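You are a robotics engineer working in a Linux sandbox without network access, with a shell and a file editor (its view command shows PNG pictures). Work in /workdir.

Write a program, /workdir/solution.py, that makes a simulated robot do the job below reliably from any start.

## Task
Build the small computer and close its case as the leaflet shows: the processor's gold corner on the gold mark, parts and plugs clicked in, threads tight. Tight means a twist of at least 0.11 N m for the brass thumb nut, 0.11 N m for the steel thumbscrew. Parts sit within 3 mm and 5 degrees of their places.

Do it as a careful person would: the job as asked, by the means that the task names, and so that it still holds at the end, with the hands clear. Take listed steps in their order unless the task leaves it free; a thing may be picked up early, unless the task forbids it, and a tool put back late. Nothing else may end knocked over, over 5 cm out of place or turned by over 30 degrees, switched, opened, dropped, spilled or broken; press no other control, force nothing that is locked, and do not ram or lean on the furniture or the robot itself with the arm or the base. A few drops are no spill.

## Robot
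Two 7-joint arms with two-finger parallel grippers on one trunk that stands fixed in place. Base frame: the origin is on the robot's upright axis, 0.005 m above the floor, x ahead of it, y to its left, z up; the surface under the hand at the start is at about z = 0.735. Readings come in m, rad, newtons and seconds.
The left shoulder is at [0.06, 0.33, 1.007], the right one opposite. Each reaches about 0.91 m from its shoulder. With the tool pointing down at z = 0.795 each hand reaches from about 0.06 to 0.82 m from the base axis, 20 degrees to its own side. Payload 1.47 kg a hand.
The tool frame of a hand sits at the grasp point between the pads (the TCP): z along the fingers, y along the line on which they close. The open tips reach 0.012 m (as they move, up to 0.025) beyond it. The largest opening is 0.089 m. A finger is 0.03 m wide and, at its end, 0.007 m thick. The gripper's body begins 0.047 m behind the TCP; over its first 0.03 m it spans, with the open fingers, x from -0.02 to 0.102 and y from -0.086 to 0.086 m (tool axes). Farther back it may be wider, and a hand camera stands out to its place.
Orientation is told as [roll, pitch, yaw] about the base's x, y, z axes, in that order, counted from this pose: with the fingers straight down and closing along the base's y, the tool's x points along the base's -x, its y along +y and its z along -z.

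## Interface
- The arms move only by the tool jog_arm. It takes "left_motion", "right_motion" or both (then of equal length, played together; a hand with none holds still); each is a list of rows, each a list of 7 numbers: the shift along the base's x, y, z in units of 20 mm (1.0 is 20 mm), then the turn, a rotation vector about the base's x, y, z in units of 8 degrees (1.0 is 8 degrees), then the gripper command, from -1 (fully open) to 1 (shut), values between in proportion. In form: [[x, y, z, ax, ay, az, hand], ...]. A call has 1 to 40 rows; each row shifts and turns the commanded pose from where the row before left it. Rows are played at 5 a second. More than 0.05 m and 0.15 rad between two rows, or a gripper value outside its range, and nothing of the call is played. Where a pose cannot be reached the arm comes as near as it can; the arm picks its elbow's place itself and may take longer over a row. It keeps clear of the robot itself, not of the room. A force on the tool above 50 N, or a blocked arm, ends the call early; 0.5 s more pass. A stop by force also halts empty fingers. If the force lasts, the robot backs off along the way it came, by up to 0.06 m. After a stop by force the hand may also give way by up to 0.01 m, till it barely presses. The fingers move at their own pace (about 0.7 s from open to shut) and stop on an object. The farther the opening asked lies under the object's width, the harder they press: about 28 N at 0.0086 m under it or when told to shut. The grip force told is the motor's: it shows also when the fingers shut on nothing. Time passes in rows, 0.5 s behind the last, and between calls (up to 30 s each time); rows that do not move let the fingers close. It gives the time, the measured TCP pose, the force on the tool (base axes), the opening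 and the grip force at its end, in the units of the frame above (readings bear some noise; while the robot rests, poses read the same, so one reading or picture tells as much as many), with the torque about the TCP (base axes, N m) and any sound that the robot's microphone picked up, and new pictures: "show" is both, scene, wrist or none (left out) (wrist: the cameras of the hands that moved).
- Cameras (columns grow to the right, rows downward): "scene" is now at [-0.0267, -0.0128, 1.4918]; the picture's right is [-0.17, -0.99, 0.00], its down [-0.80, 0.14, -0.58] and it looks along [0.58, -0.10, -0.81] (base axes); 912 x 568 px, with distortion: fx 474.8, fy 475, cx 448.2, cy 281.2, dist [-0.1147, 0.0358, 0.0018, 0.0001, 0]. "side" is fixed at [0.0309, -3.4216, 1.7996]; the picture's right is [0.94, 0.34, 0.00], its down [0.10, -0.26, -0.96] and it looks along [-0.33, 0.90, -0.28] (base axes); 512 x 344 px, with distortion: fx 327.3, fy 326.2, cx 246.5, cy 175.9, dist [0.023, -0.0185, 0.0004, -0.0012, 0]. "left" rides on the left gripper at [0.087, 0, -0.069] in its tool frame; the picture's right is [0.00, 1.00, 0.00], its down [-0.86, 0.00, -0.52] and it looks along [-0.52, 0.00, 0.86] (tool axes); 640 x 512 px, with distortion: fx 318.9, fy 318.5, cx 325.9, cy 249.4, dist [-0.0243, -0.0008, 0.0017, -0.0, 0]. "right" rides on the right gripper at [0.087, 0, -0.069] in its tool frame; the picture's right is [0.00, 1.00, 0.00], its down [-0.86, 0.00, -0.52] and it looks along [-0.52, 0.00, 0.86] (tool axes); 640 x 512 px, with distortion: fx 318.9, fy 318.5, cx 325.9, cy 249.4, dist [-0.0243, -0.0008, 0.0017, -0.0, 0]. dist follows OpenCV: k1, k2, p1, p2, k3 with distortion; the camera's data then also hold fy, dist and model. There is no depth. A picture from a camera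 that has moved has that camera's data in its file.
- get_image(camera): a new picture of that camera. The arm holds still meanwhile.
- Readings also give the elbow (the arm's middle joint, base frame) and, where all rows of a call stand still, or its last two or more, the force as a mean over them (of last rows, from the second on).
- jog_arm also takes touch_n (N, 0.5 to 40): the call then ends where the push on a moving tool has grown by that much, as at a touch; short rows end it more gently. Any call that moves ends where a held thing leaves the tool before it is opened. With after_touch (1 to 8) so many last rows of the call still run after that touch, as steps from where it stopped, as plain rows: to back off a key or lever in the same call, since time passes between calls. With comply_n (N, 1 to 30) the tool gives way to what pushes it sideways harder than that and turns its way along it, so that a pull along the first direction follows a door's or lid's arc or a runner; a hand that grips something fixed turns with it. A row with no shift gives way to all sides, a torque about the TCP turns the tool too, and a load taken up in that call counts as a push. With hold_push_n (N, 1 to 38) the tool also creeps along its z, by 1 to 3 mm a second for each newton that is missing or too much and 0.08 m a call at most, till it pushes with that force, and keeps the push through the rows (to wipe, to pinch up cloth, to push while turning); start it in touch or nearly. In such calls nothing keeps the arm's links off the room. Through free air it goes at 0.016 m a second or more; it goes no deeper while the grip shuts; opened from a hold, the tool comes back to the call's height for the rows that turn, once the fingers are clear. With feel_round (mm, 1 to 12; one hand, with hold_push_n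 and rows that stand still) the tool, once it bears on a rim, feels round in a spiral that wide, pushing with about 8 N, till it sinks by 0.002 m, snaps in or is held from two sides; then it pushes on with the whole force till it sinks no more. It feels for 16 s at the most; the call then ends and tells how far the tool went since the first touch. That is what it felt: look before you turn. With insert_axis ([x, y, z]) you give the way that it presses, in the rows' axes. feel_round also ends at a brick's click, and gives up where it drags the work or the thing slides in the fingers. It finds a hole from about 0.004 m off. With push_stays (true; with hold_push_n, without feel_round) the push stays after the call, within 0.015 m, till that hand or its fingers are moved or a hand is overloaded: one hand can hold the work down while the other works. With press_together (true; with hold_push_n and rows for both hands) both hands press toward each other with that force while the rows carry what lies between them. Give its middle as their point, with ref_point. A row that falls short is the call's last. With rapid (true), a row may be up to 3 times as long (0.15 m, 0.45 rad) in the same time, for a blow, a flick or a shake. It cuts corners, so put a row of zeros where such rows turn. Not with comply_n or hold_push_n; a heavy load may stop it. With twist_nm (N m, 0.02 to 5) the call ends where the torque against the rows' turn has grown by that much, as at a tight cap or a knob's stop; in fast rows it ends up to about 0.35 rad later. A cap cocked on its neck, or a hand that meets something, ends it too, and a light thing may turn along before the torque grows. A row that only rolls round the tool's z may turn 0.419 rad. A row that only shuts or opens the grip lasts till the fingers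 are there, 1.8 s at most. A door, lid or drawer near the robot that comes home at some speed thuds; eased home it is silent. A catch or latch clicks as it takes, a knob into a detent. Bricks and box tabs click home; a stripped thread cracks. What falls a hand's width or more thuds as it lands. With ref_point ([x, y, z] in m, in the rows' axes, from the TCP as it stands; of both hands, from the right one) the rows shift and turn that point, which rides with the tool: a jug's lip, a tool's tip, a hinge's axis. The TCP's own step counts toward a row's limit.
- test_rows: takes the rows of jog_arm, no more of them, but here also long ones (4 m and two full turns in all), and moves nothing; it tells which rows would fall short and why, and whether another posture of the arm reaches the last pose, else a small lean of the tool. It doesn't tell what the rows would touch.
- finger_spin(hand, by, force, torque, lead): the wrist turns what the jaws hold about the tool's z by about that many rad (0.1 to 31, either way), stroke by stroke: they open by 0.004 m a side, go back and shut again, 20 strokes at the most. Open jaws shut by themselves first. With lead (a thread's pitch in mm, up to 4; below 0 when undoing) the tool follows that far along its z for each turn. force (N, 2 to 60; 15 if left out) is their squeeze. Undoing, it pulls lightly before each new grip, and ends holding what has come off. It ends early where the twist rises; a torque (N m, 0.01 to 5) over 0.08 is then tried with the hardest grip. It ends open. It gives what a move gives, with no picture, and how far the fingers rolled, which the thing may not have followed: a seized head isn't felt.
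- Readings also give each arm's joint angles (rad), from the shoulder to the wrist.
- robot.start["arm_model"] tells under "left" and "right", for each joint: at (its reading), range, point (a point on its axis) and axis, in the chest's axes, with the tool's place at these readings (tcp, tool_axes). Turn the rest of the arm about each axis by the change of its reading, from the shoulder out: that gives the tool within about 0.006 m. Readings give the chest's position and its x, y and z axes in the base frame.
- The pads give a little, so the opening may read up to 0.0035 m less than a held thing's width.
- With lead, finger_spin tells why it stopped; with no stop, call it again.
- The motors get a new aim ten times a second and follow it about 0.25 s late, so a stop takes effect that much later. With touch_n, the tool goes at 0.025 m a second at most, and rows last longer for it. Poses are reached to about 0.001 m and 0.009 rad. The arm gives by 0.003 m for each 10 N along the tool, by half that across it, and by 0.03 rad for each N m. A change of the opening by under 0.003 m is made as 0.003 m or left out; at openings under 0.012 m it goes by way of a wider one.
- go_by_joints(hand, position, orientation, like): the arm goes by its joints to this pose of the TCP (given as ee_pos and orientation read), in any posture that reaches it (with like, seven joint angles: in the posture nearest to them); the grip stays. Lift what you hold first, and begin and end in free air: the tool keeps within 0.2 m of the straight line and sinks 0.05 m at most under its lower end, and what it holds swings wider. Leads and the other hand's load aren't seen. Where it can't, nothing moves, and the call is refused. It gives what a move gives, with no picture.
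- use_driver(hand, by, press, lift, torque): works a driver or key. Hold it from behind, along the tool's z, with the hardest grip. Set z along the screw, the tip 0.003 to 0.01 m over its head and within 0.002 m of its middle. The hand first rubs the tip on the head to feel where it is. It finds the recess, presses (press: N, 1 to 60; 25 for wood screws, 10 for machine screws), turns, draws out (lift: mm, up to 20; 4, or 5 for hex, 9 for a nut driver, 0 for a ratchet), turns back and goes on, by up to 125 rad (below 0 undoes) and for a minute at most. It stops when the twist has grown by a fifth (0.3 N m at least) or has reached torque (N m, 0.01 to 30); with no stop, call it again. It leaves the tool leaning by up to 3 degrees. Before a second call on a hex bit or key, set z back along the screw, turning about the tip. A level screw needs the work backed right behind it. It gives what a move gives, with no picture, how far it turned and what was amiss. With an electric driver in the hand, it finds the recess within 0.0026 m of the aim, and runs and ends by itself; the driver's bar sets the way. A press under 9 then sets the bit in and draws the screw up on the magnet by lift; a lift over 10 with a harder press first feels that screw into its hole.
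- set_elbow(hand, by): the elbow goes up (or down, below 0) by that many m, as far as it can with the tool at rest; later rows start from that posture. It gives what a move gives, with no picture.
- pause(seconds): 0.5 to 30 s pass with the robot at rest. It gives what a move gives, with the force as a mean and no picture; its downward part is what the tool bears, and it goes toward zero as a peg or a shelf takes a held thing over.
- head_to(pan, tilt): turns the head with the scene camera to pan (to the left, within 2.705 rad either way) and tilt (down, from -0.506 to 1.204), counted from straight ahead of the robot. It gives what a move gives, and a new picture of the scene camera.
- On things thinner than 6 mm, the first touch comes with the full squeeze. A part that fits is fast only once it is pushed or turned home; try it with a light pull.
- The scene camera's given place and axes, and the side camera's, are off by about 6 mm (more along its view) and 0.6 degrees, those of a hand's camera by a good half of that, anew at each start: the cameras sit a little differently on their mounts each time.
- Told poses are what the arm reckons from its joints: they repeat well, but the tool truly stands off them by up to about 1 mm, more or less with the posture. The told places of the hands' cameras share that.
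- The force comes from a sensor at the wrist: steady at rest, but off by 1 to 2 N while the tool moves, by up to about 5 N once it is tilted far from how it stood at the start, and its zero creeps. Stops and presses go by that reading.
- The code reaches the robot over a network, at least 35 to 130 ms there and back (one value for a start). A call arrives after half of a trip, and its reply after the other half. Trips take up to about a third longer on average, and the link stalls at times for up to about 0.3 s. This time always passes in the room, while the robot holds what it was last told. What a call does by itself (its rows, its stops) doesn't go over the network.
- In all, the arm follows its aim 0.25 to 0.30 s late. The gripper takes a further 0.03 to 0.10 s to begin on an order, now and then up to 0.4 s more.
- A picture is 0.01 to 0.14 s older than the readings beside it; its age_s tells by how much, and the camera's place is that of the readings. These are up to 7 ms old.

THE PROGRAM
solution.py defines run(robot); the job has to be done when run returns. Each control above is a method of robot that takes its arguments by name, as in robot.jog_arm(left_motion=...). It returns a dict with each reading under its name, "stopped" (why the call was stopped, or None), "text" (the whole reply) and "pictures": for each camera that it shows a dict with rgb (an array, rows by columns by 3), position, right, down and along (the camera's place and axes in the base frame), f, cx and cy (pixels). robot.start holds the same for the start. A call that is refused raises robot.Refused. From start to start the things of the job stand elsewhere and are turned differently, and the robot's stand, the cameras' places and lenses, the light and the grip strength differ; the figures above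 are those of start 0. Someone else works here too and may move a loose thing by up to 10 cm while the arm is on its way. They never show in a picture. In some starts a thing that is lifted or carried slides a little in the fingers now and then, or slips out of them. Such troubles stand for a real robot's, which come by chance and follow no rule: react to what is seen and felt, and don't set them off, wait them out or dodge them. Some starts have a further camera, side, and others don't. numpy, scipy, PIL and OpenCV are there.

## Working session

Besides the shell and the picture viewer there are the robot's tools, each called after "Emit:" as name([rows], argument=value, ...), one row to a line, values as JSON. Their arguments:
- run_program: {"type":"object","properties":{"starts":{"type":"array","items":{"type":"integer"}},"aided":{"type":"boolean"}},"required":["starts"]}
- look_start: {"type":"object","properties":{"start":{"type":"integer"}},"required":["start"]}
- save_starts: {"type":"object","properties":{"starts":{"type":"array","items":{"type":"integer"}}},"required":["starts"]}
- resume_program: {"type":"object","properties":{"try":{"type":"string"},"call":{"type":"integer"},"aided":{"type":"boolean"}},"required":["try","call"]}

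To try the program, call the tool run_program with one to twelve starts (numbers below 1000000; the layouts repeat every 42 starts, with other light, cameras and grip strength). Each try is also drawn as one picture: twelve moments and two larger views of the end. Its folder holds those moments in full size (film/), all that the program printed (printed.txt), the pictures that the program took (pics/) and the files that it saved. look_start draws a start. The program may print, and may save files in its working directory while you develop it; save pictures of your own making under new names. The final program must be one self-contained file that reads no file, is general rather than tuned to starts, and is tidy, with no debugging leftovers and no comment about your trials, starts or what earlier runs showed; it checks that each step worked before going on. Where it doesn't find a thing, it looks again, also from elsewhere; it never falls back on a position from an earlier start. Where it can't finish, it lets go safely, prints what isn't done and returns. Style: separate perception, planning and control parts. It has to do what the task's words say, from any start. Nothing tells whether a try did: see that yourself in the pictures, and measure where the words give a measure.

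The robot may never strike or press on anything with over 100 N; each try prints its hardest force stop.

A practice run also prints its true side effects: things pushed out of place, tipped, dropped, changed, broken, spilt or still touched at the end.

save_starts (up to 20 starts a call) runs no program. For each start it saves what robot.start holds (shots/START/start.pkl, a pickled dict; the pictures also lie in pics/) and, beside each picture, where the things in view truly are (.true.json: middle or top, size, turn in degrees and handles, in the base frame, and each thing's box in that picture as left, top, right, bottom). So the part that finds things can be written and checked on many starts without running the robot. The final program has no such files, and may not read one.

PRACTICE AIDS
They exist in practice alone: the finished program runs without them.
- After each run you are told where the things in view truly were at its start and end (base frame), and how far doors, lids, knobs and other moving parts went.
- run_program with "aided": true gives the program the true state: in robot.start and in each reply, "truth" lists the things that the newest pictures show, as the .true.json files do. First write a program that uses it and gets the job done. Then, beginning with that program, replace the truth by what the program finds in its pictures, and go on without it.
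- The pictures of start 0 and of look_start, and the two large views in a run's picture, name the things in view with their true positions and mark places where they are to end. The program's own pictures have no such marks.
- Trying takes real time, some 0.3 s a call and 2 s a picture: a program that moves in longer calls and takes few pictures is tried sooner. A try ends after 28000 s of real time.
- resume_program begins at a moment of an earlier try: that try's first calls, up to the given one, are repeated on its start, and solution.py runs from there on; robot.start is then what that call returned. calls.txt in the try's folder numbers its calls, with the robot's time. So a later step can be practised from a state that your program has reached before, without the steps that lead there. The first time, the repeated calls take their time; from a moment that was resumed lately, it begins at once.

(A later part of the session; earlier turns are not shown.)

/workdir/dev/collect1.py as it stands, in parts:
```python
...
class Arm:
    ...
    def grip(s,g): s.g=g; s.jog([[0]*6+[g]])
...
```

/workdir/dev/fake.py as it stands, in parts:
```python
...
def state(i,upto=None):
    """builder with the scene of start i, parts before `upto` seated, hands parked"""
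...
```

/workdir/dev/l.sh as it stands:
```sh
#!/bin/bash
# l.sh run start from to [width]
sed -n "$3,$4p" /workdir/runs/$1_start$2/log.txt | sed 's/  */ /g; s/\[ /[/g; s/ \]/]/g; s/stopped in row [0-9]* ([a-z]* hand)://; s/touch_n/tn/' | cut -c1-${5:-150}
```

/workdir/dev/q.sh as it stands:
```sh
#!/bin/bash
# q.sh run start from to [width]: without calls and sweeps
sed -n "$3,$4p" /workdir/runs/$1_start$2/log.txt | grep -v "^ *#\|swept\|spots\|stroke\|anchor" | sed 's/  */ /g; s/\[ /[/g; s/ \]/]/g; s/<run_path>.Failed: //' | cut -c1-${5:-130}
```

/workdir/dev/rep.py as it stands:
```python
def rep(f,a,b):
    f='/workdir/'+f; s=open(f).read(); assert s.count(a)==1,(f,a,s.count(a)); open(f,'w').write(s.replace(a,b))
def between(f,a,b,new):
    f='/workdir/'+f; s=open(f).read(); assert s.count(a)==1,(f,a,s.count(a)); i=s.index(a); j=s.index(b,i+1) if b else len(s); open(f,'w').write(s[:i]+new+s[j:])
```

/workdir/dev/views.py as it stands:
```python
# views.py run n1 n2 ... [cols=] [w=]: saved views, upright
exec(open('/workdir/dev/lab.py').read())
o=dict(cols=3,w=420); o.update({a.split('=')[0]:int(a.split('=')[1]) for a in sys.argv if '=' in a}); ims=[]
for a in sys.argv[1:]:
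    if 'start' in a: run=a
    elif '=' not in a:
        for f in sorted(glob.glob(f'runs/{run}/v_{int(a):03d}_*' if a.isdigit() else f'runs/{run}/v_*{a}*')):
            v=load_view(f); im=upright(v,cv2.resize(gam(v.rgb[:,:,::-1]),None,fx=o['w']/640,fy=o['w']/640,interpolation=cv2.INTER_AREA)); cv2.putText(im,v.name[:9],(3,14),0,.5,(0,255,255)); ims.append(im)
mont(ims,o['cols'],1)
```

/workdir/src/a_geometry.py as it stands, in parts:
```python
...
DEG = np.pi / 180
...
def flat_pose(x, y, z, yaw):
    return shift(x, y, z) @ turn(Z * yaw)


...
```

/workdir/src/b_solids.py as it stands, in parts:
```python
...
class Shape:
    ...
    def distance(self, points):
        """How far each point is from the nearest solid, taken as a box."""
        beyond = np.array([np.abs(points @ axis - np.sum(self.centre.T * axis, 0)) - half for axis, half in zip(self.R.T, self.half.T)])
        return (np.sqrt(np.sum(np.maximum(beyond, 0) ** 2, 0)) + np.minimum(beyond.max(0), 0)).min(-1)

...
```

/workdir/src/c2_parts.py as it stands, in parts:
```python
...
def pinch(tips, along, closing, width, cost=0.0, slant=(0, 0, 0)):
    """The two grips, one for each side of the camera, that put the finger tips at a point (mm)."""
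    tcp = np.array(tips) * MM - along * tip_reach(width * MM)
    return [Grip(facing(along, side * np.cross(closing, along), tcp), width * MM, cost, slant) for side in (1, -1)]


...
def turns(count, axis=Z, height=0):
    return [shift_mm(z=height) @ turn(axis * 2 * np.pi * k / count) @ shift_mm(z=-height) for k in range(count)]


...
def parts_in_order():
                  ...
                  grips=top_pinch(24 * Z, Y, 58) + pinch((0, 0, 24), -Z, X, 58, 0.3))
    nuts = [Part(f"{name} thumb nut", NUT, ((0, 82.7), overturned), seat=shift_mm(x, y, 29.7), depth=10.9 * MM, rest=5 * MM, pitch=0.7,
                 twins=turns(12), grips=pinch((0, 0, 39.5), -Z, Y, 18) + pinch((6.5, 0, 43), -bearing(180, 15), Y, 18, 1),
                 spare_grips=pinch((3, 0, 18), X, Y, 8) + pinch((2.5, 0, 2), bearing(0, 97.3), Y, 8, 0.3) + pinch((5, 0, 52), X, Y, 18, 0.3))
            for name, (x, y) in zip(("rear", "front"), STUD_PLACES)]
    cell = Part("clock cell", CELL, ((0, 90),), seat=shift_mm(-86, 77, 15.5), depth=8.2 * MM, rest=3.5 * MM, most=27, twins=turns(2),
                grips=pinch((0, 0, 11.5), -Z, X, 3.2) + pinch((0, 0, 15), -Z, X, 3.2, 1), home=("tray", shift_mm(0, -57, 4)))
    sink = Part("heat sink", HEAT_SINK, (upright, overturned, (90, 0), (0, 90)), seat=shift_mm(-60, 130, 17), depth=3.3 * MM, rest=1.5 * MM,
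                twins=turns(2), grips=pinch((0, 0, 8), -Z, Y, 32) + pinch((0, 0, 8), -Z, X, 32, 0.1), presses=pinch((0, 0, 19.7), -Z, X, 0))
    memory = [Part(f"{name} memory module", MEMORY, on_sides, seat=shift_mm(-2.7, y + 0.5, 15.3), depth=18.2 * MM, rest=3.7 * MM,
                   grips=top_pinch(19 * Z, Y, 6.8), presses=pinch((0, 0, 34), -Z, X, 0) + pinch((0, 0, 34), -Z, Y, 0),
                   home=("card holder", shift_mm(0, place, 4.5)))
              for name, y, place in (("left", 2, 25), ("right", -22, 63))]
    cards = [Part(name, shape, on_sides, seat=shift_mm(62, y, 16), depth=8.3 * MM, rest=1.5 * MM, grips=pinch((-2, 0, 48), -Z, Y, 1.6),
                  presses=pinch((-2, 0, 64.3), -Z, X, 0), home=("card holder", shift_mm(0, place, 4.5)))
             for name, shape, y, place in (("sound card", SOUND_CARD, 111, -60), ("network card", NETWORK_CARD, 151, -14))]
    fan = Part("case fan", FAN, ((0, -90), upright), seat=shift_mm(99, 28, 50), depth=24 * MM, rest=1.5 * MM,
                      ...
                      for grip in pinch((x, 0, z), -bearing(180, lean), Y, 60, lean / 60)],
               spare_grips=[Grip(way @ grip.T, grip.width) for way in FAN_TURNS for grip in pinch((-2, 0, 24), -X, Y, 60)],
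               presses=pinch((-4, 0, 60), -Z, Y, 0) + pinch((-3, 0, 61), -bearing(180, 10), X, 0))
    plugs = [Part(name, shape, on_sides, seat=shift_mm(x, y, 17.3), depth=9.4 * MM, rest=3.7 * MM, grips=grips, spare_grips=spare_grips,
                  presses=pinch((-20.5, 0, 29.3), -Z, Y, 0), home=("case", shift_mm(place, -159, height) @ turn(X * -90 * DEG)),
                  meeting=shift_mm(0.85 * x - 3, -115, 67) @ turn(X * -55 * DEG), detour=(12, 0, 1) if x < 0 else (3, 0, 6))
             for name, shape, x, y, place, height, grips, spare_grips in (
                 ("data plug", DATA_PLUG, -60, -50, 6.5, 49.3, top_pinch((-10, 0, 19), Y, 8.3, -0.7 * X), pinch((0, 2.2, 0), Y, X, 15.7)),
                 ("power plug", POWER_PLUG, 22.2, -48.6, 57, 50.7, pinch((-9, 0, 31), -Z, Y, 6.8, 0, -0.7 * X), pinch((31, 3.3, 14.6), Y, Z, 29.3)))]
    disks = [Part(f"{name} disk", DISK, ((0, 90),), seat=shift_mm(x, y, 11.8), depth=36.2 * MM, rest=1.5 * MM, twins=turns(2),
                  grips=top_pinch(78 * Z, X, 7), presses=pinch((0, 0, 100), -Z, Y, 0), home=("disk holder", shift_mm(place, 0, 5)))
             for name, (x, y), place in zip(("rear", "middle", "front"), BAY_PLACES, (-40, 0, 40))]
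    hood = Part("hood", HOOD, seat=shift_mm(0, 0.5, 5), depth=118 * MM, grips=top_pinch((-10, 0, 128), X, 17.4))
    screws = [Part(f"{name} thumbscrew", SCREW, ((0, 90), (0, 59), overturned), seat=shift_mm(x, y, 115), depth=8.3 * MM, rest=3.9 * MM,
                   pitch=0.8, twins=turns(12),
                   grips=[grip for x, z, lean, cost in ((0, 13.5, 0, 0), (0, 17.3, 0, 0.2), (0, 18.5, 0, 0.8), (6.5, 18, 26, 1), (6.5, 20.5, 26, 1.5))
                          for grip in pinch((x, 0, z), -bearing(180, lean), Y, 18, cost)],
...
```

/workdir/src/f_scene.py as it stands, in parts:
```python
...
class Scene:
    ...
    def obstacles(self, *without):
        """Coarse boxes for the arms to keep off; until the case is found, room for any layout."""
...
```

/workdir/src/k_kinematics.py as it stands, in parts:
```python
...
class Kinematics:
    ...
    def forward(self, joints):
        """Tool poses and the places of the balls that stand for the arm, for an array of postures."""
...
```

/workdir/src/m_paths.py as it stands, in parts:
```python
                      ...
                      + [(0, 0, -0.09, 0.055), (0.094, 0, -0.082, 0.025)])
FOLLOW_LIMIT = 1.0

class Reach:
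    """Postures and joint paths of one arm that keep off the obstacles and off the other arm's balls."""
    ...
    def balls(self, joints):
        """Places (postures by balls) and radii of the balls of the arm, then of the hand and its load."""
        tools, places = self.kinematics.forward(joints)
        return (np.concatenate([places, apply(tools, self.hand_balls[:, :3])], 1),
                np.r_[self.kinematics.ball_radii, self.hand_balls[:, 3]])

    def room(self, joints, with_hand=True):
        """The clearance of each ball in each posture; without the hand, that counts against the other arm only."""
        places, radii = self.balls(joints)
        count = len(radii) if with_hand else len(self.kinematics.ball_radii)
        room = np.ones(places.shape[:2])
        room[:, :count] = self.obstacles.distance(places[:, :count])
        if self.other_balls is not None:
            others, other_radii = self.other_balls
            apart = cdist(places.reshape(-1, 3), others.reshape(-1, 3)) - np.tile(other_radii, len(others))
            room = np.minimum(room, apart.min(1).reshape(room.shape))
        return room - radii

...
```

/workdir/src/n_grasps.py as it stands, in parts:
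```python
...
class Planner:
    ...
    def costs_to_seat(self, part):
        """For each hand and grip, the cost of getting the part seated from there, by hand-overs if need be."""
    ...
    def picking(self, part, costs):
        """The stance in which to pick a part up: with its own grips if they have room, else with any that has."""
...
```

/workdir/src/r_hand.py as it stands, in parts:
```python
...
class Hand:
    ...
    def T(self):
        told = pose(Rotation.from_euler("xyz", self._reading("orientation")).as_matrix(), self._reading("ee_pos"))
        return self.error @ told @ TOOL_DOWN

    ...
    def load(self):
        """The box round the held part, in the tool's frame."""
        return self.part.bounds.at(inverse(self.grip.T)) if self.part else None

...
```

```bash
cd /workdir && cat > /tmp/a.py <<'E'
exec(open('/workdir/dev/lab.py').read()); exec(open('/workdir/dev/fake.py').read())
B,S,P,p=state(20); H={h.side[0]:h for h in B.hands}
print(H['l'].kinematics.points.round(3)[:3],H['l'].kinematics.axes[:2].round(2))
def d(side,q):
    k=H[side].kinematics; pl,r=Reach(k,None).balls(np.array(q)); n=len(k.ball_radii); pl=pl[0]
    own=np.array([k.shoulder,pl[2],pl[3],k.shoulder-0.1*k.axes[0]*np.sign(k.axes[0][1]*k.shoulder[1])]); 
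    D=cdist(pl[n-5:],own)-r[n-5:,None]; D[2:5]=1
    return (D.min(0)*1e3).round(), D.argmin(0)-5
for s,q in [('l',[-0.4,-1.29,0.3,2.6,-2.69,-1.44,2.73]),('l',[-0.48,-1.11,0.35,2.72,-2.65,-1.12,2.74]),('r',[1.07,-1.03,0.08,2.71,2.85,-1.28,-1.97]),('r',[0.6,-1.13,-0.23,2.72,2.8,-1.18,-2.46]),('r',[-0.07,0.25,0.81,2.59,-0.35,1.96,-0.84]),('r',[-0.11,0.26,0.8,2.59,-0.28,2.03,-0.71]),('r',[-0.16,0.28,0.8,2.6,-0.2,2.1,-0.58])]): print(s,*d(s,q),H[s].kinematics.forward(np.array(q))[0][0][:3,3])
A=[]
for f in glob.glob('runs/018_start2[245]/v_*.pkl'):
    v=pickle.load(open(f,'rb')); A.append(d(v['side'][0],v['q'])[0])
print(np.percentile(A,[0,1,5,25],axis=0))
E
python3 /tmp/a.py | grep -v '#'; dev/l.sh 020 30 52 58; dev/l.sh 020 30 66 66 600
```

```text
 #38 t=61.0 L jog p [445.6 -22. 797.5] err [0. 0. 0.] F [-0.2 0.1 -0.2] w 20.5 
 #39 t=62.7 L jog {'tn': 7} p [425.5 -22.5 800.4] err [-0.1 0.7 -0.] F [0.1 0.1 -0.3] w 20.5 
 #40 t=66.1 L jog {'tn': 4} p [426. -22.6 860.5] err [0.4 0.5 0.1] F [-0.1 0. -0.3] w 20.5 
 anchor 0.62 1268 [-0.13 0.07 0.04 0.11 0.01 0.01] 0.59 1447 [0.04 0.02 -0.13 -0.01 -0.01 -0.03]
 follow data plug near 0.48 far 0.54 c 0.59 n 228 moved [0.25 0.23 0.53 -1.68 2.95 1.71]
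 RESULT data plug [-0.64 -0.25 0.56 -1.5 3.04 1.71]
 #43 t=69.4 R go_ p [287.9 41.6 851.9] err [-0.7 0.5 0.1] F [0.1 0.5 0.1] w 0.0 
REFUSED right go_by_joints [-0.07 0.25 0.81 2.59 -0.35 1.96 -0.84] {'hand': array('right', dtype='<U5'), 'position': array([0.14, -0.34, 0.93]), 'orientation': array([-1.66, -0.77, -0.58]), 'like': array([-0.11, 0.26, 0.8 , 2.59, -0.28, 2.03, -0.71])} [0.895, 0.475, -0.279, 1.719, 0.38, 1.29, 0.52] [-0.07, 0.251, 0.805, 2.588, -0.347, 1.962, -0.843]  File "/tmp/a.py", line 9
    for s,q in [('l',[-0.4,-1.29,0.3,2.6,-2.69,-1.44,2.73]),('l',[-0.48,-1.11,0.35,2.72,-2.65,-1.12,2.74]),('r',[1.07,-1.03,0.08,2.71,2.85,-1.28,-1.97]),('r',[0.6,-1.13,-0.23,2.72,2.8,-1.18,-2.46]),('r',[-0.07,0.25,0.81,2.59,-0.35,1.96,-0.84]),('r',[-0.11,0.26,0.8,2.59,-0.28,2.03,-0.71]),('r',[-0.16,0.28,0.8,2.6,-0.2,2.1,-0.58])]): print(s,*d(s,q),H[s].kinematics.forward(np.array(q))[0][0][:3,3])
                                                                                                                                                                                                                                                                                                                                           ^
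SyntaxError: unmatched ')'
```

```bash
cd /workdir && sed -i 's/-0.58\])\]): print/-0.58])]: print/' /tmp/a.py && python3 /tmp/a.py | grep -v '#'
```

```text
[[0.06 0.33 1.01]
 [0.06 0.33 1.01]
 [0.02 0.38 1.29]] [[ 0.    0.   -1.  ]
 [ 0.75  0.66  0.  ]]
l [ 92.  56. 153.  92.] [2 0 6 2] [0.16 0.23 1.03]
l [101.  57. 170. 101.] [ 6  6 -5  6] [0.23 0.26 0.98]
r [ 65.  28. 153.  65.] [6 5 5 6] [ 0.17 -0.28  1.  ]
r [ 77.  49. 164.  77.] [ 6  6 -4  6] [ 0.21 -0.35  0.99]
r [ 75. 104. 173.  75.] [1 1 2 1] [ 0.16 -0.34  0.91]
r [ 53.  92. 164.  53.] [1 1 2 1] [ 0.14 -0.34  0.93]
r [ 33.  77. 149.  33.] [1 0 1 1] [ 0.12 -0.34  0.95]
[[110.    80.   179.   110.  ]
 [139.   139.04 183.1  139.  ]
 [185.2  167.1  207.   185.2 ]
 [315.5  312.5  328.5  315.5 ]]
```

```bash
cd /workdir && python3 - <<'E'
exec(open('/workdir/dev/rep.py').read())
rep('src/m_paths.py','''        count = len(radii) if with_hand else len(self.kinematics.ball_radii)
        room = np.ones(places.shape[:2])
        room[:, :count] = self.obstacles.distance(places[:, :count])
''','''        arm, room = len(self.kinematics.ball_radii), np.ones(places.shape[:2])
        count = len(radii) if with_hand else arm
        room[:, :count] = self.obstacles.distance(places[:, :count])
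        for depth, radius in SHOULDER_BALLS:
            room[:, arm:] = np.minimum(room[:, arm:], np.linalg.norm(places[:, arm:] - self.kinematics.shoulder + depth * Z, axis=2) - radius)
''')
rep('src/m_paths.py','''FOLLOW_LIMIT = 1.0''','''SHOULDER_BALLS = (0, 0.11), (0.14, 0.06)  # depth under the shoulder and radius
FOLLOW_LIMIT = 1.0''')
rep('src/m_paths.py','that counts against the other arm only','that counts against the robot itself only')
E
dev/q.sh 020 29 352 470 150 | grep -v "settle\|orient" | head -50; python3 dev/fits.py 020_start29 $(ls runs/020_start29/f_*heat* | sed -n '2,7p' | sed 's/.*f_\([0-9]*\)_.*/\1/') size=260 cols=6 pad=30
```

```text
DROP heat sink [542.7 386. 868.9 -179.8 0. 132.1]
FAILED it slipped out of the fingers
search heat sink (0.16 s0.21 c0.49 n342 [489. 364. 746.]) (0.12 s0.20 c0.30 n194 [254. 259. 745.]) (0.08 s0.18 c0.14 n364 [644. 307. 746.])
search heat sink (0.29 s0.37 c0.49 n119 [489. 364. 746.]) (0.18 s0.36 c0.32 n67 [251. 256. 745.]) (0.11 s0.19 c0.26 n175 [249. 182. 745.])
search heat sink (0.65 s0.75 c0.57 n200 [485. 365. 752.]) (0.18 s0.35 c0.33 n67 [253. 258. 752.])
search heat sink (0.20 s0.40 c0.19 n466 [552. 309. 760.]) (0.10 s0.15 c0.38 n229 [465. 480. 744.]) (0.09 s0.13 c0.37 n223 [546. 485. 758.])
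 pick left 4 cost 11.26 width 19.7 open 37.6 [484.8 364.9 777.8 180. 0. 73.8]
 follow heat sink near 0.66 far 0.67 c 0.68 n 316 moved [-0.01 -0.24 -0.01 0. -0. -0.27]
 follow heat sink near 0.64 far 0.64 c 0.78 n 416 moved [-0.07 -0.07 -0.26 -0.2 0.22 0.45]
 set aside [435.1 378. 777.7 -180. -0. 73.5]
search heat sink (0.16 s0.23 c0.40 n343 [431. 380. 746.]) (0.08 s0.13 c0.29 n421 [386. 537. 746.]) (0.05 s0.21 c0.26 n192 [340. 416. 746.])
search heat sink (0.24 s0.31 c0.47 n133 [443. 381. 746.]) (0.12 s0.48 c0.28 n79 [329. 418. 746.]) (0.02 s0.03 c0.34 n73 [380. 562. 746.])
search heat sink (0.60 s0.71 c0.55 n190 [436. 379. 752.])
search heat sink
 pick left 4 cost 11.27 width 19.7 open 37.6 [436.2 378.8 777.8 180. 0. 74.2]
 follow heat sink near 0.78 far 0.79 c 0.71 n 321 moved [-0.3 -0.44 -0.08 0.02 0.01 -0.51]
 follow heat sink near 0.73 far 0.74 c 0.79 n 431 moved [0.05 0.33 -0.48 -0.1 0.16 0.46]
 set aside [435.1 378. 777. -180. -0. 73.7]
search heat sink (0.12 s0.22 c0.24 n289 [345. 416. 746.]) (0.07 s0.12 c0.30 n400 [386. 537. 746.]) (0.05 s0.09 c0.30 n361 [377. 578. 746.])
search heat sink (0.27 s0.34 c0.49 n133 [443. 379. 746.]) (0.13 s0.22 c0.31 n94 [384. 540. 746.]) (0.09 s0.15 c0.33 n99 [379. 575. 746.])
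search heat sink (0.60 s0.68 c0.58 n190 [436. 378. 752.]) (0.06 s0.38 c0.07 n200 [330. 416. 752.])
search heat sink
 pick left 4 cost 11.27 width 19.7 open 37.6 [435.3 377.8 777.8 180. 0. -106.4]
 follow heat sink near 0.78 far 0.78 c 0.66 n 315 moved [0.04 -0.39 0.11 -0.03 -0.03 0.06]
 follow heat sink near 0.74 far 0.76 c 0.78 n 413 moved [0.93 0.2 -0.01 -0.46 0.36 -0.49]
 set aside [435.1 378. 777.4 -180. -0. -106.3]
search heat sink (0.16 s0.21 c0.46 n381 [441. 376. 746.]) (0.11 s0.21 c0.22 n281 [344. 418. 746.]) (0.08 s0.13 c0.29 n412 [386. 536. 746.])
search heat sink (0.25 s0.32 c0.47 n134 [442. 379. 746.]) (0.15 s0.29 c0.23 n127 [410. 545. 746.]) (0.12 s0.51 c0.24 n76 [330. 418. 746.])
search heat sink (0.35 s0.45 c0.48 n115 [442. 381. 752.]) (0.16 s0.30 c0.23 n139 [409. 539. 752.]) (0.07 s0.45 c0.08 n172 [331. 419. 752.])
search heat sink (0.25 s0.29 c0.55 n257 [435. 377. 752.])
search heat sink
search heat sink
search heat sink
search heat sink
search heat sink (0.53 s0.62 c0.56 n222 [435. 375. 751.]) (0.36 s0.55 c0.36 n141 [429. 379. 755.]) (0.28 s0.32 c0.57 n302 [438. 378. 756.])
```

View /tmp/m.png

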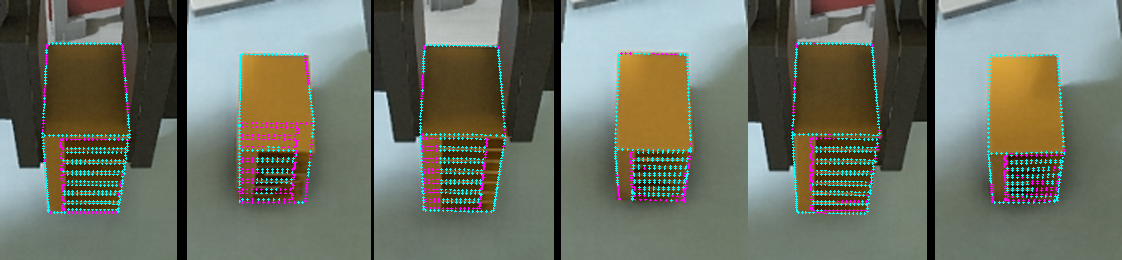

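```bash
cd /workdir && python3 - <<'E'
exec(open('/workdir/dev/rep.py').read())
rep('src/c2_parts.py','''                twins=turns(2), grips=pinch((0, 0, 8), -Z, Y, 32) + pinch((0, 0, 8), -Z, X, 32, 0.1), presses=pinch((0, 0, 19.7), -Z, X, 0))''',
'''                twins=turns(2), presses=pinch((0, 0, 19.7), -Z, X, 0),
                grips=[grip for aside in (0, 12) for way in (Y, X) for grip in pinch(8 * Z + aside * np.cross(way, Z), -Z, way, 32, aside / 6)])''')
rep('src/c2_parts.py','pinch((-9, 0, 31), -Z, Y, 6.8, 0, -0.7 * X)','pinch((-4, 0, 14), -Z, Y, 10.6, 0, -0.7 * X)')
E
cat > dev/t_rests.py <<'E'
exec(open('/workdir/dev/lab.py').read()); exec(open('/workdir/dev/fake.py').read())
log=lambda *a:None
for name in sys.argv[2:]:
    B,S,P,p=state(int(sys.argv[1]),name); costs=P.costs_to_seat(p); p.home=None; out=[]
    for r,t in zip(p.rests,p.tilts):
        for x,y,a in ((-0.1,0.26,20),):
            p.T=S.case.T@flat_pose(x,y,0,a*DEG)@r; 
            for o in S.parts:
                if o is not p and not o.home and o.T is not None and np.linalg.norm((o.T-p.T)[:3,3])<0.13: o.T=None
            s=P.picking(p,costs); out.append('%s: %s'%(t,s and '%.1f w%.0f'%(s.cost,s.grip.width*1e3)))
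    print(name,*out,sep=' | ',flush=True)
E
python3 dev/t_rests.py 29 proc cooler 'rear thumb' cell sink 'left mem' & python3 dev/t_rests.py 29 sound fan 'rear disk' 'left thumbscrew'; wait
```

```text
proc | (0, 0): 0.4 w38 | (180, 0): 5.0 w40
sound | (90, 0): 6.2 w56 | (-90, 0): 12.8 w19
fan | (0, -90): 4.1 w60 | (0, 0): 1.3 w60
rear disk | (0, 90): 5.0 w70
cooler | (0, 0): 0.4 w58 | (180, 0): 4.4 w57 | (90, 0): 4.1 w58
rear thumb | (0, 82.7): 5.3 w8 | (180, 0): 6.4 w8
cell | (0, 90): 7.5 w20
left thumbscrew | (0, 90): 6.7 w18 | (0, 59): 7.7 w18 | (180, 0): 11.8 w18
sink | (0, 0): 0.4 w32 | (180, 0): 5.1 w32 | (90, 0): 7.1 w20 | (0, 90): 5.1 w32
left mem | (90, 0): 7.5 w34 | (-90, 0): 7.5 w34
```

```bash
cd /workdir && dev/q.sh 020 26 5 200 150 | grep -v "REFUSED\|orient" | head -50; python3 dev/fits.py 020_start26 $(ls runs/020_start26/f_*processor.pkl | sed -n '2,7p' | sed 's/.*f_\([0-9]*\)_.*/\1/') size=260 cols=5 pad=50
```

```text
 pick right 1 cost 0.05 width 38.0 open 55.9 [327.5 61.8 777.5 180. 0. -8.9]
 follow tray near 0.45 far 0.51 c 0.71 n 386 moved [0.27 0.11 0. -0. 0. -0.03]
 follow processor near 0.44 far 0.44 c 0.71 n 261 moved [-0.05 0.13 -0.15 -0. 0. 0.06]
 seat cost 0.03 open 55.9 [490. -29.4 783.5 180. 0.1 -8.9]
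DROP processor [418.9 22. 860.4 179.9 0.1 -9.]
FAILED it slipped out of the fingers
search tray (0.58 s0.51 c0.82 n661 [308. -59. 744.])
 at home processor s0.20 c0.91 n326 [-2.25 -3.2 0.67 0.57 0.12 -0.1]
search processor (0.15 s0.15 c0.68 n240 [214. -135. 738.]) (0.03 s0.08 c0.09 n171 [324. -178. 738.])
search processor (0.07 s0.13 c0.23 n107 [321. -196. 738.]) (0.02 s0.05 c0.09 n138 [215. -134. 738.])
search processor (0.32 s0.60 c0.90 n147 [326. 27. 738.]) (0.22 s0.19 c0.86 n301 [483. -34. 760.]) (0.20 s0.43 c0.17 n243 [400. -84. 759.])
search processor (0.43 s0.56 c0.48 n180 [415. 12. 752.]) (0.37 s0.42 c0.57 n184 [415. -72. 750.]) (0.15 s0.39 c0.54 n142 [438. -99. 755.])
search tray (0.56 s0.50 c0.83 n1147 [308. -59. 744.])
 at home processor s0.19 c0.94 n629 [-2.99 3.62 -2.84 -1.24 0.23 -0.11]
search processor (0.38 s0.37 c0.73 n101 [774. 95. 738.])
search processor (0.00 s0.00 c0.00 n0 [770. 67. 738.])
search processor (0.77 s0.62 c0.93 n246 [326. 27. 736.]) (0.21 s0.36 c0.28 n417 [400. -84. 754.]) (0.17 s0.34 c0.85 n476 [483. -35. 756.])
 settle processor 0.59 0.63 [0.06 0.28 -0.02 -0.15 -0.02 -0.81] [-0.07 0.06 -1.61 -0.78 -2.91 -0.57]
FAILED the fingers have no room to take the processor
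search processor (0.07 s0.17 c0.13 n142 [326. -178. 738.]) (0.05 s0.07 c0.46 n224 [258. -168. 738.])
search processor (0.14 s0.28 c0.20 n98 [327. -178. 738.]) (0.09 s0.17 c0.22 n144 [256. -172. 738.]) (0.08 s0.40 c0.22 n31 [494. 356. 738.])
search processor (0.51 s0.50 c0.90 n151 [326. 27. 739.]) (0.29 s0.58 c0.21 n156 [413. 85. 742.]) (0.18 s0.41 c0.14 n310 [419. 55. 762.])
search processor (0.58 s0.76 c0.47 n150 [420. 55. 758.]) (0.36 s0.49 c0.44 n107 [403. -43. 750.]) (0.13 s0.24 c0.26 n110 [427. -115. 755.])
 settle processor 0.78 0.77 [-0.03 0. 0. 0.03 0.01 0.13] [0.06 0.03 -0.17 0.72 -1.35 -0.01]
 pick right 8 cost 5.99 width 40.0 open 52.7 [422.2 57.1 782.5 -175.5 24.2 -161.4]
 follow processor near 0.73 far 0.74 c 0.59 n 134 moved [-0.26 0.74 -0.1 -1.27 1.05 -0.54]
 follow processor near 0.69 far 0.69 c 0.48 n 241 moved [0.16 0.67 0.15 0.19 0.59 -0.05]
 hand over 2 cost 2.98 + 2.06 [453.3 102.9 935.7 8.3 83.6 63.4] [479.4 141.5 922.8 -83.7 -0.9 144.9]
 follow processor near 0.62 far 0.63 c 0.69 n 273 moved [0.84 1.27 -0.06 0.71 0.22 0.7]
FAILED the fingers missed it
search processor (0.22 s0.22 c0.68 n89 [469. 524. 738.]) (0.17 s0.17 c0.70 n113 [545. 424. 738.]) (0.01 s0.04 c0.06 n55 [322. -173. 738.])
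search processor (0.05 s0.19 c0.21 n44 [316. -194. 738.]) (0.02 s0.03 c0.19 n111 [541. 408. 738.]) (0.00 s0.01 c0.16 n49 [466. 518. 738.])
search processor
search processor
search processor (0.12 s0.15 c0.68 n65 [468. 503. 756.]) (0.03 s0.05 c0.66 n44 [465. 506. 763.]) (0.01 s0.04 c0.15 n38 [470. 508. 748.])
FAILED Refused: it found no way there; nothing moved

The above exception was the direct cause of the following exception:

<run_path>.Refusal: the robot refused a move: it found no way there; nothing moved

During handling of the above exception, another exception occurred:

it slipped out of the fingers
search processor (0.03 s0.03 c0.85 n109 [260. -558. 738.])
search processor (0.00 s0.00 c0.05 n76 [278. -586. 738.])
search processor (0.13 s0.24 c0.24 n428 [482. -494. 893.]) (0.06 s0.12 c0.23 n427 [514. -665. 860.]) (0.05 s0.15 c0.06 n286 [527. -641. 854.])
search processor (0.09 s0.20 c0.16 n167 [483. -494. 856.]) (0.05 s0.11 c0.14 n188 [555. -669. 852.]) (0.03 s0.07 c0.13 n260 [520. -664. 864.])
search processor (0.13 s0.28 c0.17 n244 [329. -200. 738.]) (0.03 s0.16 c0.17 n146 [657. 47. 738.]) (0.03 s0.10 c0.11 n52 [363. 299. 738.])
search processor (0.18 s0.33 c0.23 n192 [323. -197. 738.]) (0.10 s0.22 c0.22 n72 [634. 45. 738.]) (0.02 s0.09 c0.27 n38 [365. 309. 738.])
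```

View /tmp/m.png

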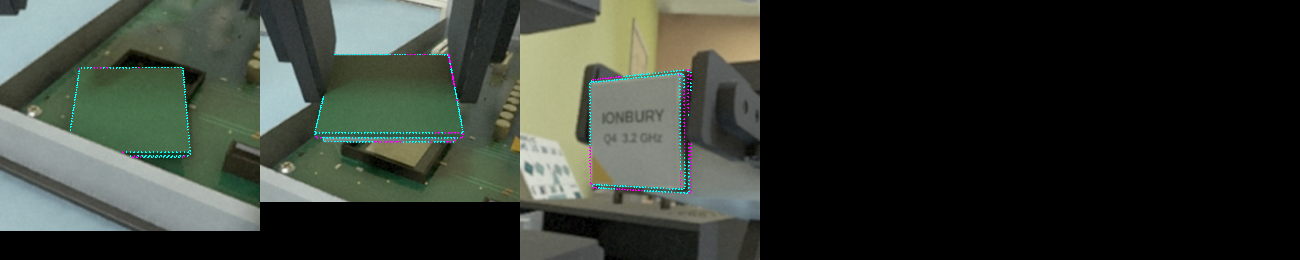

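```bash
cd /workdir && dev/l.sh 020 26 100 105; echo; dev/q.sh 020 27 357 460 150 | grep -v "REFUSED\|orient\|search" | head -24; dev/l.sh 020 27 383 387; python3 dev/fits.py 020_start27 $(ls runs/020_start27/f_*cell.pkl | sed -n '2,5p' | sed 's/.*f_\([0-9]*\)_.*/\1/') size=260 cols=5 pad=60
```

```text
 follow processor near 0.62 far 0.63 c 0.69 n 273 moved [0.84 1.27 -0.06 0.71 0.22 0.7]
 #67 t=154.9 L jog p [499.3 171.6 920.9] err [0.2 -0.4 0.8] F [0.2 -0.3 -0.5] w 56.0 
 #68 t=157.6 L jog {'tn': 6} p [479. 142.8 923.5] err [-0.6 -0.4 -0.1] F [0.4 -0.3 -0.4] w 56.0 
 #69 t=158.9 L jog p [479.8 144.1 923.4] err [0.2 0.9 -0.2] F [0.7 0.3 -0.6] w 0.0  the held thing left the tool 
 #70 t=160.2 L jog p [479.9 144.1 923.3] err [0.1 0. -0.1] F [0.3 -0.3 -0.2] w 56.4 
 #71 t=163.2 L jog {'tn': 7} p [510.4 189.2 917.8] err [-0.3 -0.1 -0.] F [0.2 -0.5 -0.1] w 56.4 

FAILED it slipped out of the fingers
 at home clock cell s0.84 c0.59 n49 [-0.94 0.52 -0.59 -0.09 -0.59 0.27]
 pick right 0 cost 0.09 width 3.2 open 21.1 [301.7 32.5 777.6 179.5 0.1 86.1]
 follow tray near 0.69 far 0.69 c 0.70 n 264 moved [0.04 -0.33 0. 0. -0. -0.]
 follow clock cell near 0.70 far 0.86 c 0.80 n 29 moved [3.13 2.45 0. -0. -0. -1.41]
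 pick right 0 cost 0.06 width 3.2 open 21.1 [306.1 33.9 778.2 179.9 0. -95.6]
 follow tray near 0.65 far 0.64 c 0.66 n 189 moved [-0.11 -0.44 0. 0. -0. 0.01]
 follow clock cell near 0.86 far 0.85 c 0.79 n 20 moved [3.38 -0.28 -0. 0. 0. -0.61]
FAILED the fingers missed it
 at home clock cell s0.87 c0.56 n49 [-0.91 0.08 -0.38 -0.01 -0.79 0.12]
 pick left 0 cost 0.12 width 3.2 open 21.1 [301.5 31.9 777.8 179.3 -0. 85.9]
 follow tray near 0.63 far 0.63 c 0.74 n 256 moved [0.46 0.02 0. -0. 0. -0.07]
 follow clock cell near 0.63 far 0.77 c 0.85 n 30 moved [2.73 3.2 -0. -0. -0. -1.62]
 pick left 0 cost 0.08 width 3.2 open 21.1 [306.2 34.9 778.2 179.9 0. -95.9]
 follow tray near 0.61 far 0.62 c 0.70 n 169 moved [-0.62 -0.55 0. -0. -0. 0.08]
 follow clock cell near 0.64 far 0.88 c 0.88 n 19 moved [3.23 -4.39 -0. -0. -0. -0.09]
 pick left 1 cost 0.08 width 3.2 open 21.1 [306. 26.8 778.2 179.9 0. -94.3]
 follow tray near 0.64 far 0.64 c 0.69 n 180 moved [0.12 0.18 -0. -0. -0. -0.05]
 follow clock cell near 0.82 far 0.78 c 0.84 n 33 moved [3.65 -0.39 -0.01 0. 0. -0.84]
FAILED the fingers missed it
 at home clock cell s0.87 c0.52 n49 [-0.95 0.3 -0.51 -0.05 -0.65 0.08]
 at home clock cell s0.67 c0.57 n73 [-0.86 0.37 -0.78 -0.07 -0.73 0.16]
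 settle clock cell 0.71 0.68 [-0.01 -0.01 -0.01 0. -0. -0.] [-3.02 -0.2 0.37 0. 2.19 0.4]
FAILED the fingers have no room to take the clock cell
 #272 t=589.9 R jog p [306.6 30.8 813.6] err [0.3 0.1 0.4] F [0.7 -0.1 -0.5] w 20.9 
 #273 t=592.6 R jog {'tn': 6} p [306.4 30.8 778.3] err [0.1 0. 0.1] F [1.1 -0.5 0.1] w 20.9 
 #274 t=593.7 R jog p [306.5 30.8 778.4] err [0.2 0. 0.2] F [0.9 -0.3 0.1] w 0.0 
 #275 t=594.8 R jog p [306.5 30.8 778.4] err [0.2 0. 0.2] F [0.9 -0.4 0.1] w 20.9 
 #276 t=597.9 R jog {'tn': 7} p [306.5 31. 833.3] err [0.2 0.3 0.1] F [0.7 -0.1 -0.1] w 20.9 
```

View /tmp/m.png

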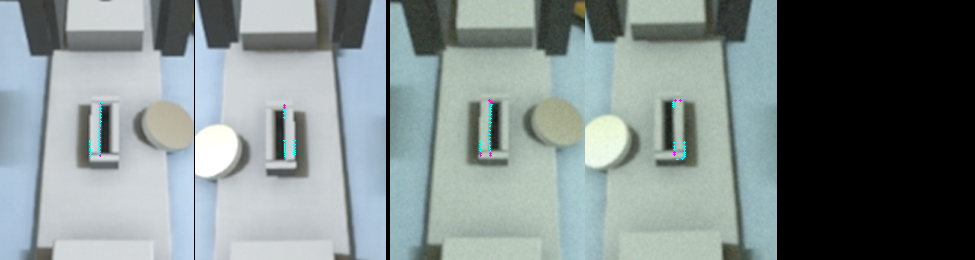

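```bash
cd /workdir && for a in "20 sound" "22 right-mem" "23 left-mem" "31 left-thumb"; do set -- $a; ls runs/020_start$1/v_*$2* | sed 's/.*v_//; s/_[a-z-]*.pkl//' | head -16 | tr '\n' ' '; echo; done; ls runs/020_start23/film | head -20; cat src/e_detect.py
```

```text
262_left 273_left 275_left 278_left 280_left 283_left 285_left 289_right 291_right 294_right 297_right 301_left 303_left 306_left 308_left 311_left 
006_left 018_left 020_left 022_left 024_left 026_left 028_left 033_right 035_right 038_right 041_right 045_left 047_left 050_left 053_left 055_left 
006_left 018_left 020_left 023_left 025_left 028_left 030_left 035_right 037_right 040_right 042_right 045_left 048_left 054_right 058_left 060_left 
543_left 557_right 559_right 563_left 565_left 567_left 569_left 572_right 574_right 576_right 578_right 581_right 583_right 588_left 591_left 594_left 
00_0s.png
01_25s.png
02_76s.png
03_124s.png
04_206s.png
05_244s.png
06_398s.png
07_500s.png
08_630s.png
09_781s.png
10_916s.png
11_1129s.png
def likeness(rgb, colour):
    """How well pixels agree with a colour (0 to 1), allowing for shade and a colour cast."""
    apart = np.log((np.asarray(rgb, np.float32) + 15) / (np.asarray(colour, np.float32) + 15))
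    shade = apart @ LUMA
    leeway = (0.04 + 0.4 * np.var(np.log(np.add(colour, 15)), -1)).astype(np.float32)
    return np.exp(-((apart * apart) @ LUMA - shade * shade) / leeway - ((shade + 0.15) / 0.75) ** 2)


def kinship(rgb, shape):
    """How much more pixels look like a shape than like the bench."""
    return np.max([likeness(rgb, colour) for colour in np.unique(shape.colour[shape.hard], axis=0)], 0) - likeness(rgb, BENCH_BLUE)


def colour_agreement(placed, views, scenery):
    """How well the pictures show a placed shape's colours where it should be in sight."""
    random = np.random.default_rng(0)
    volume = np.prod(placed.half + MM, 1)
    solids = random.choice(len(placed), 80, p=volume / volume.sum())
    points = placed.centre[solids] + np.einsum("nij,nj->ni", placed.R[solids], placed.half[solids] * random.uniform(-0.8, 0.8, (80, 3)))
    agreement = [np.zeros(1)]
    for view in views:
        index, pixels = Shape.join([placed, scenery, view.blinds]).cast(view.eye, unit(points - view.eye))[1], view.project(points)
        seen = view.shows(pixels) & (index >= 0) & (index < len(placed))
        if seen.any():
            agreement.append(likeness(view.sample(pixels[None, seen])[0], placed.colour[index[seen]]))
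    return np.concatenate(agreement).mean()


def clearest_views(views, placed, scenery, count=4):
    """The views that show the most of a placed shape."""
    corners = placed.bounds().corners()
    points = 0.6 * corners + 0.4 * corners.mean(0)

    def worth(view):
        depth = np.linalg.norm(points - view.eye, axis=1)
        free = Shape.join([scenery, view.blinds]).cast(view.eye, unit(points - view.eye))[0] > depth - 0.01
        return np.mean(free * view.shows(view.project(points)) / depth)

    ranked = sorted(((worth(view), i) for i, view in enumerate(views)), reverse=True)
    return [views[i] for value, i in ranked[:count] if value > 0]


def colour_spots(shape, radius, grid, views, hiding, count):
    """The points of an even, level grid at which a round patch of a shape's colours stands out most from the bench."""
    total, weight = np.zeros((2, *grid.shape[:2]))
    for view in views:
        clear = np.ones(view.rgb.shape[:2], np.uint8)
        for corners in Shape.join([view.blinds, hiding]).corners().reshape(-1, 8, 3):
            if np.mean(apply(inverse(view.T), corners)[:, 2]) > 0.012:
                cv2.fillConvexPoly(clear, cv2.convexHull(view.project(corners).astype(np.int32)), 0)
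        pixels = view.project(grid).astype(np.float32)
        seen = cv2.remap(cv2.erode(clear, np.ones((3, 3))), pixels, None, cv2.INTER_NEAREST) > 0
        rgb, steep = cv2.remap(view.rgb, pixels, None, cv2.INTER_LINEAR)[seen], unit(view.eye - grid[seen])[:, 2] ** 8
        total[seen] += steep * kinship(rgb, shape)
        weight[seen] += steep
    cells = radius / np.linalg.norm(grid[0, 1] - grid[0, 0])
    value, seen = total / (weight + 1e-6), (weight > 1e-4).astype(float)
    around = ndimage.uniform_filter(value, int(6 * cells)) / (ndimage.uniform_filter(seen, int(6 * cells)) + 1e-6)
    score = ndimage.gaussian_filter((value - around) * seen, 0.6 * cells, mode="constant")
    is_peak = (score == ndimage.maximum_filter(score, int(3 * cells))) & (score > 0.05)
    log("  spots", [((p[:2] * 1e3).astype(int).tolist(), round(s, 2)) for s, p in sorted(zip(score[is_peak], grid[is_peak]), key=lambda a: -a[0])[:count]])  #DEV
    return grid[is_peak][np.argsort(-score[is_peak])[:count]]


def edge_field(rgb, shape, blur):
    """For each pixel: the doubled direction across the edge there, and the way toward a shape's colours."""
    logs = np.log(rgb.astype(np.float32) + 15)
    dx, dy = (cv2.Sobel(logs, cv2.CV_32F, *order, scale=1 / 8) for order in ((1, 0), (0, 1)))
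    xx, yy, xy = (cv2.GaussianBlur(product @ LUMA, (0, 0), 0.6) for product in (dx * dx, dy * dy, dx * dy))
    energy = xx + yy + 0.06 ** 2
    directions = np.dstack([(xx - yy) / energy, 2 * xy / energy, *np.gradient(4 * kinship(rgb, shape))[::-1]]).astype(np.float32)
    return cv2.GaussianBlur(directions, (0, 0), blur) - cv2.GaussianBlur(directions, (0, 0), 4 * blur)


def sweep(shape, guess, reach, leeway, views, scenery):
    """The best score and pose among all level shifts (up to reach) and turns (up to leeway degrees) of a shape."""
    placed = shape.at(guess)
    middle, radius = placed.bounds().centre[0], np.linalg.norm(placed.bounds().half[0, :2])
    chosen = clearest_views(views, placed, scenery, 4 if radius > 0.1 else 2)
    pixel = min((np.linalg.norm(view.eye - middle) / view.K[0, 0] for view in chosen), default=MM)
    step = max(1.5 * pixel, reach / 25, min(radius / 15, 0.003))
    ticks = np.linspace(-reach, reach, 1 + 2 * int(np.ceil(reach / step)))
    offsets, placed = np.array([(x, y, 0) for x in ticks for y in ticks]), placed[placed.radius > radius / 25]
    fields, best = [], (0.0, guess)
    for view in chosen:
        around = np.maximum(view.project(middle + Shape.CORNERS * (placed.bounds().radius[0] + reach + 5 * step)), 0).astype(int)
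        window = np.s_[around[:, 1].min():around[:, 1].max() + 9, around[:, 0].min():around[:, 0].max() + 9]
        fields.append(np.zeros((*view.rgb.shape[:2], 4), np.float32))
        fields[-1][window] = edge_field(view.rgb[window], shape, 0.4 * step / pixel)
    for heading in np.arange(15 - leeway, leeway, 30) * DEG:
        turned = shift(*middle) @ turn(Z * heading) @ shift(*-middle)
        edges = [Edges(view, placed.at(turned), scenery, 2 + 0.15 * radius / pixel) for view in chosen]
        edges = [(e, field) for e, field in zip(edges, fields) if len(e.points)]
        count = int(np.ceil(30 * DEG * radius / step / 1.2))
        for angle in ((np.arange(count) + 0.5) / count - 0.5) * 30 * DEG:
            further, score = shift(*middle) @ turn(Z * angle) @ shift(*-middle), np.zeros(len(offsets))
            for e, field in edges:
                pixels = e.view.project(offsets[:, None] + apply(further, e.points)).astype(np.float32)
                across = np.arctan2(e.normal[:, 1], e.normal[:, 0]) - angle
                expected = np.c_[e.weight * np.cos(2 * across), e.weight * np.sin(2 * across),
                                 e.inward * np.cos(across), e.inward * np.sin(across)].astype(np.float32)
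                score += cv2.remap(field, pixels, None, cv2.INTER_LINEAR).reshape(len(offsets), -1) @ expected.ravel()
            score /= 20 + sum(e.weight.sum() for e, _ in edges)
            if score.max() > best[0]:
                best = score.max(), shift(*offsets[score.argmax()]) @ further @ turned @ guess
    return sweep(shape, best[1], 0.025, 15, views, scenery) if reach > 0.08 else best


def fan_likeness(T, view, scenery):
    """How well a view shows the fan's four struts and its seven twisted blades where a pose has them."""
    eye = apply(inverse(T), view.eye) / MM - 30 * Z
    side = np.sign(eye[0])
    angle, radius = np.meshgrid(np.linspace(0, 2 * np.pi, 112, endpoint=False), np.arange(14.5, 27, 1.5))
    face = np.dstack([np.full_like(angle, 12.5 * side), radius * np.cos(angle), radius * np.sin(angle)])
    points = apply(T, (face + 30 * Z) * MM)
    solid = Shape.join([FAN.at(T), scenery, view.blinds]).cast(view.eye, unit(points - view.eye).reshape(-1, 3))[1].reshape(angle.shape)
    seen = (solid > 0) & (solid < len(FAN)) & view.shows(view.project(points))
    x, y, z = (eye + np.multiply.outer((np.linspace(-9, 7.5, 12) - eye[0]) / (12.5 * side - eye[0]), face - eye)).transpose(3, 1, 2, 0)
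    out = np.hypot(y, z) - 20
    clear = seen & (out.min(2) > -7) & (np.abs(face[..., 1:]).min(2) > 3.5)
    if clear.sum() < 50:
        return 0.0
    red, _, blue = np.log(view.sample(view.project(points)) + 15).transpose(2, 0, 1)
    struts = np.mean(((red - ndimage.uniform_filter1d(red, 16, axis=1, mode="wrap") - 0.3) * seen)[:, ::28]) * side
    swirl = np.unwrap(np.arctan2(z, y)) / DEG - 1.4 - (2.37 - 0.059 * out + 0.024 * x) * x + (1.11 + 0.168 * out) * out
    on_blade = np.any((np.diff(swirl // (360 / 7)) != 0) & (out[..., 1:] < 7.2), 2)[clear]
    tint = (blue - red)[clear] - (blue - red)[clear].mean()
    return unit(eye)[0] ** 2 * (struts + on_blade @ np.tanh(tint / (tint.std() + 0.01)) / seen.size)


def surface_colours(shape, T, places, view, scenery):
    """The logarithms of the colours at some places (mm) on a shape, weighted by nearness; zeros unless the view shows them all."""
    points = apply(T, np.array(places) * MM)
    depth, pixels = np.linalg.norm(points - view.eye, axis=1), view.project(points)
    free = Shape.join([shape.at(T), scenery, view.blinds]).cast(view.eye, unit(points - view.eye))[0] > depth - 0.002
    return np.log(view.sample(pixels[None])[0] + 15) / depth.mean() if np.all(free & view.shows(pixels)) else 0 * points


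def gold_likeness(T, view, scenery):
    """How much yellower than the rest of the processor's lid a view is where a pose has its gold corner."""
    red, green, blue = surface_colours(PROCESSOR, T, [(-16, 16, 4.8), (-13, 16, 4.8), (-16, 13, 4.8), (0, 15, 4.8)], view, scenery).T
    yellow = (red + green) / 2 - blue
    return max(0, yellow[:3].mean() - yellow[3] - 0.4)


def notch_likeness(T, view, scenery):
    """How much darker than on the other side a view shows a memory module's contacts where a pose has their notch."""
    red = surface_colours(MEMORY, T, [(x, 0, 2.2) for x in (6.5, 7.7, 8.9, -6.5, -7.7, -8.9)], view, scenery)[:, 0]
    return red[3:].min() - red[:3].min()


def fin_likeness(T, view, scenery):
    """How many more of the heat sink's edges than by chance a view shows where a pose has them."""
    fit = fit_shape(HEAT_SINK, T, freedom(T, 0.5, 0.5), [view], scenery, 3, 0)
    return fit.count * (fit.support - 0.28)


MARKINGS = {FAN: (FAN_TURNS, fan_likeness), PROCESSOR: (turns(4), gold_likeness), MEMORY: (turns(2), notch_likeness),
            HEAT_SINK: ([face @ side for face in turns(2, X, 9.85) for side in turns(4)[:2]], fin_likeness)}
```

```bash
cd /workdir && python3 dev/views.py 020_start20 273 020_start22 18 020_start23 18 20 020_start31 557 559 cols=3 w=500
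```

```text
(no output)
```

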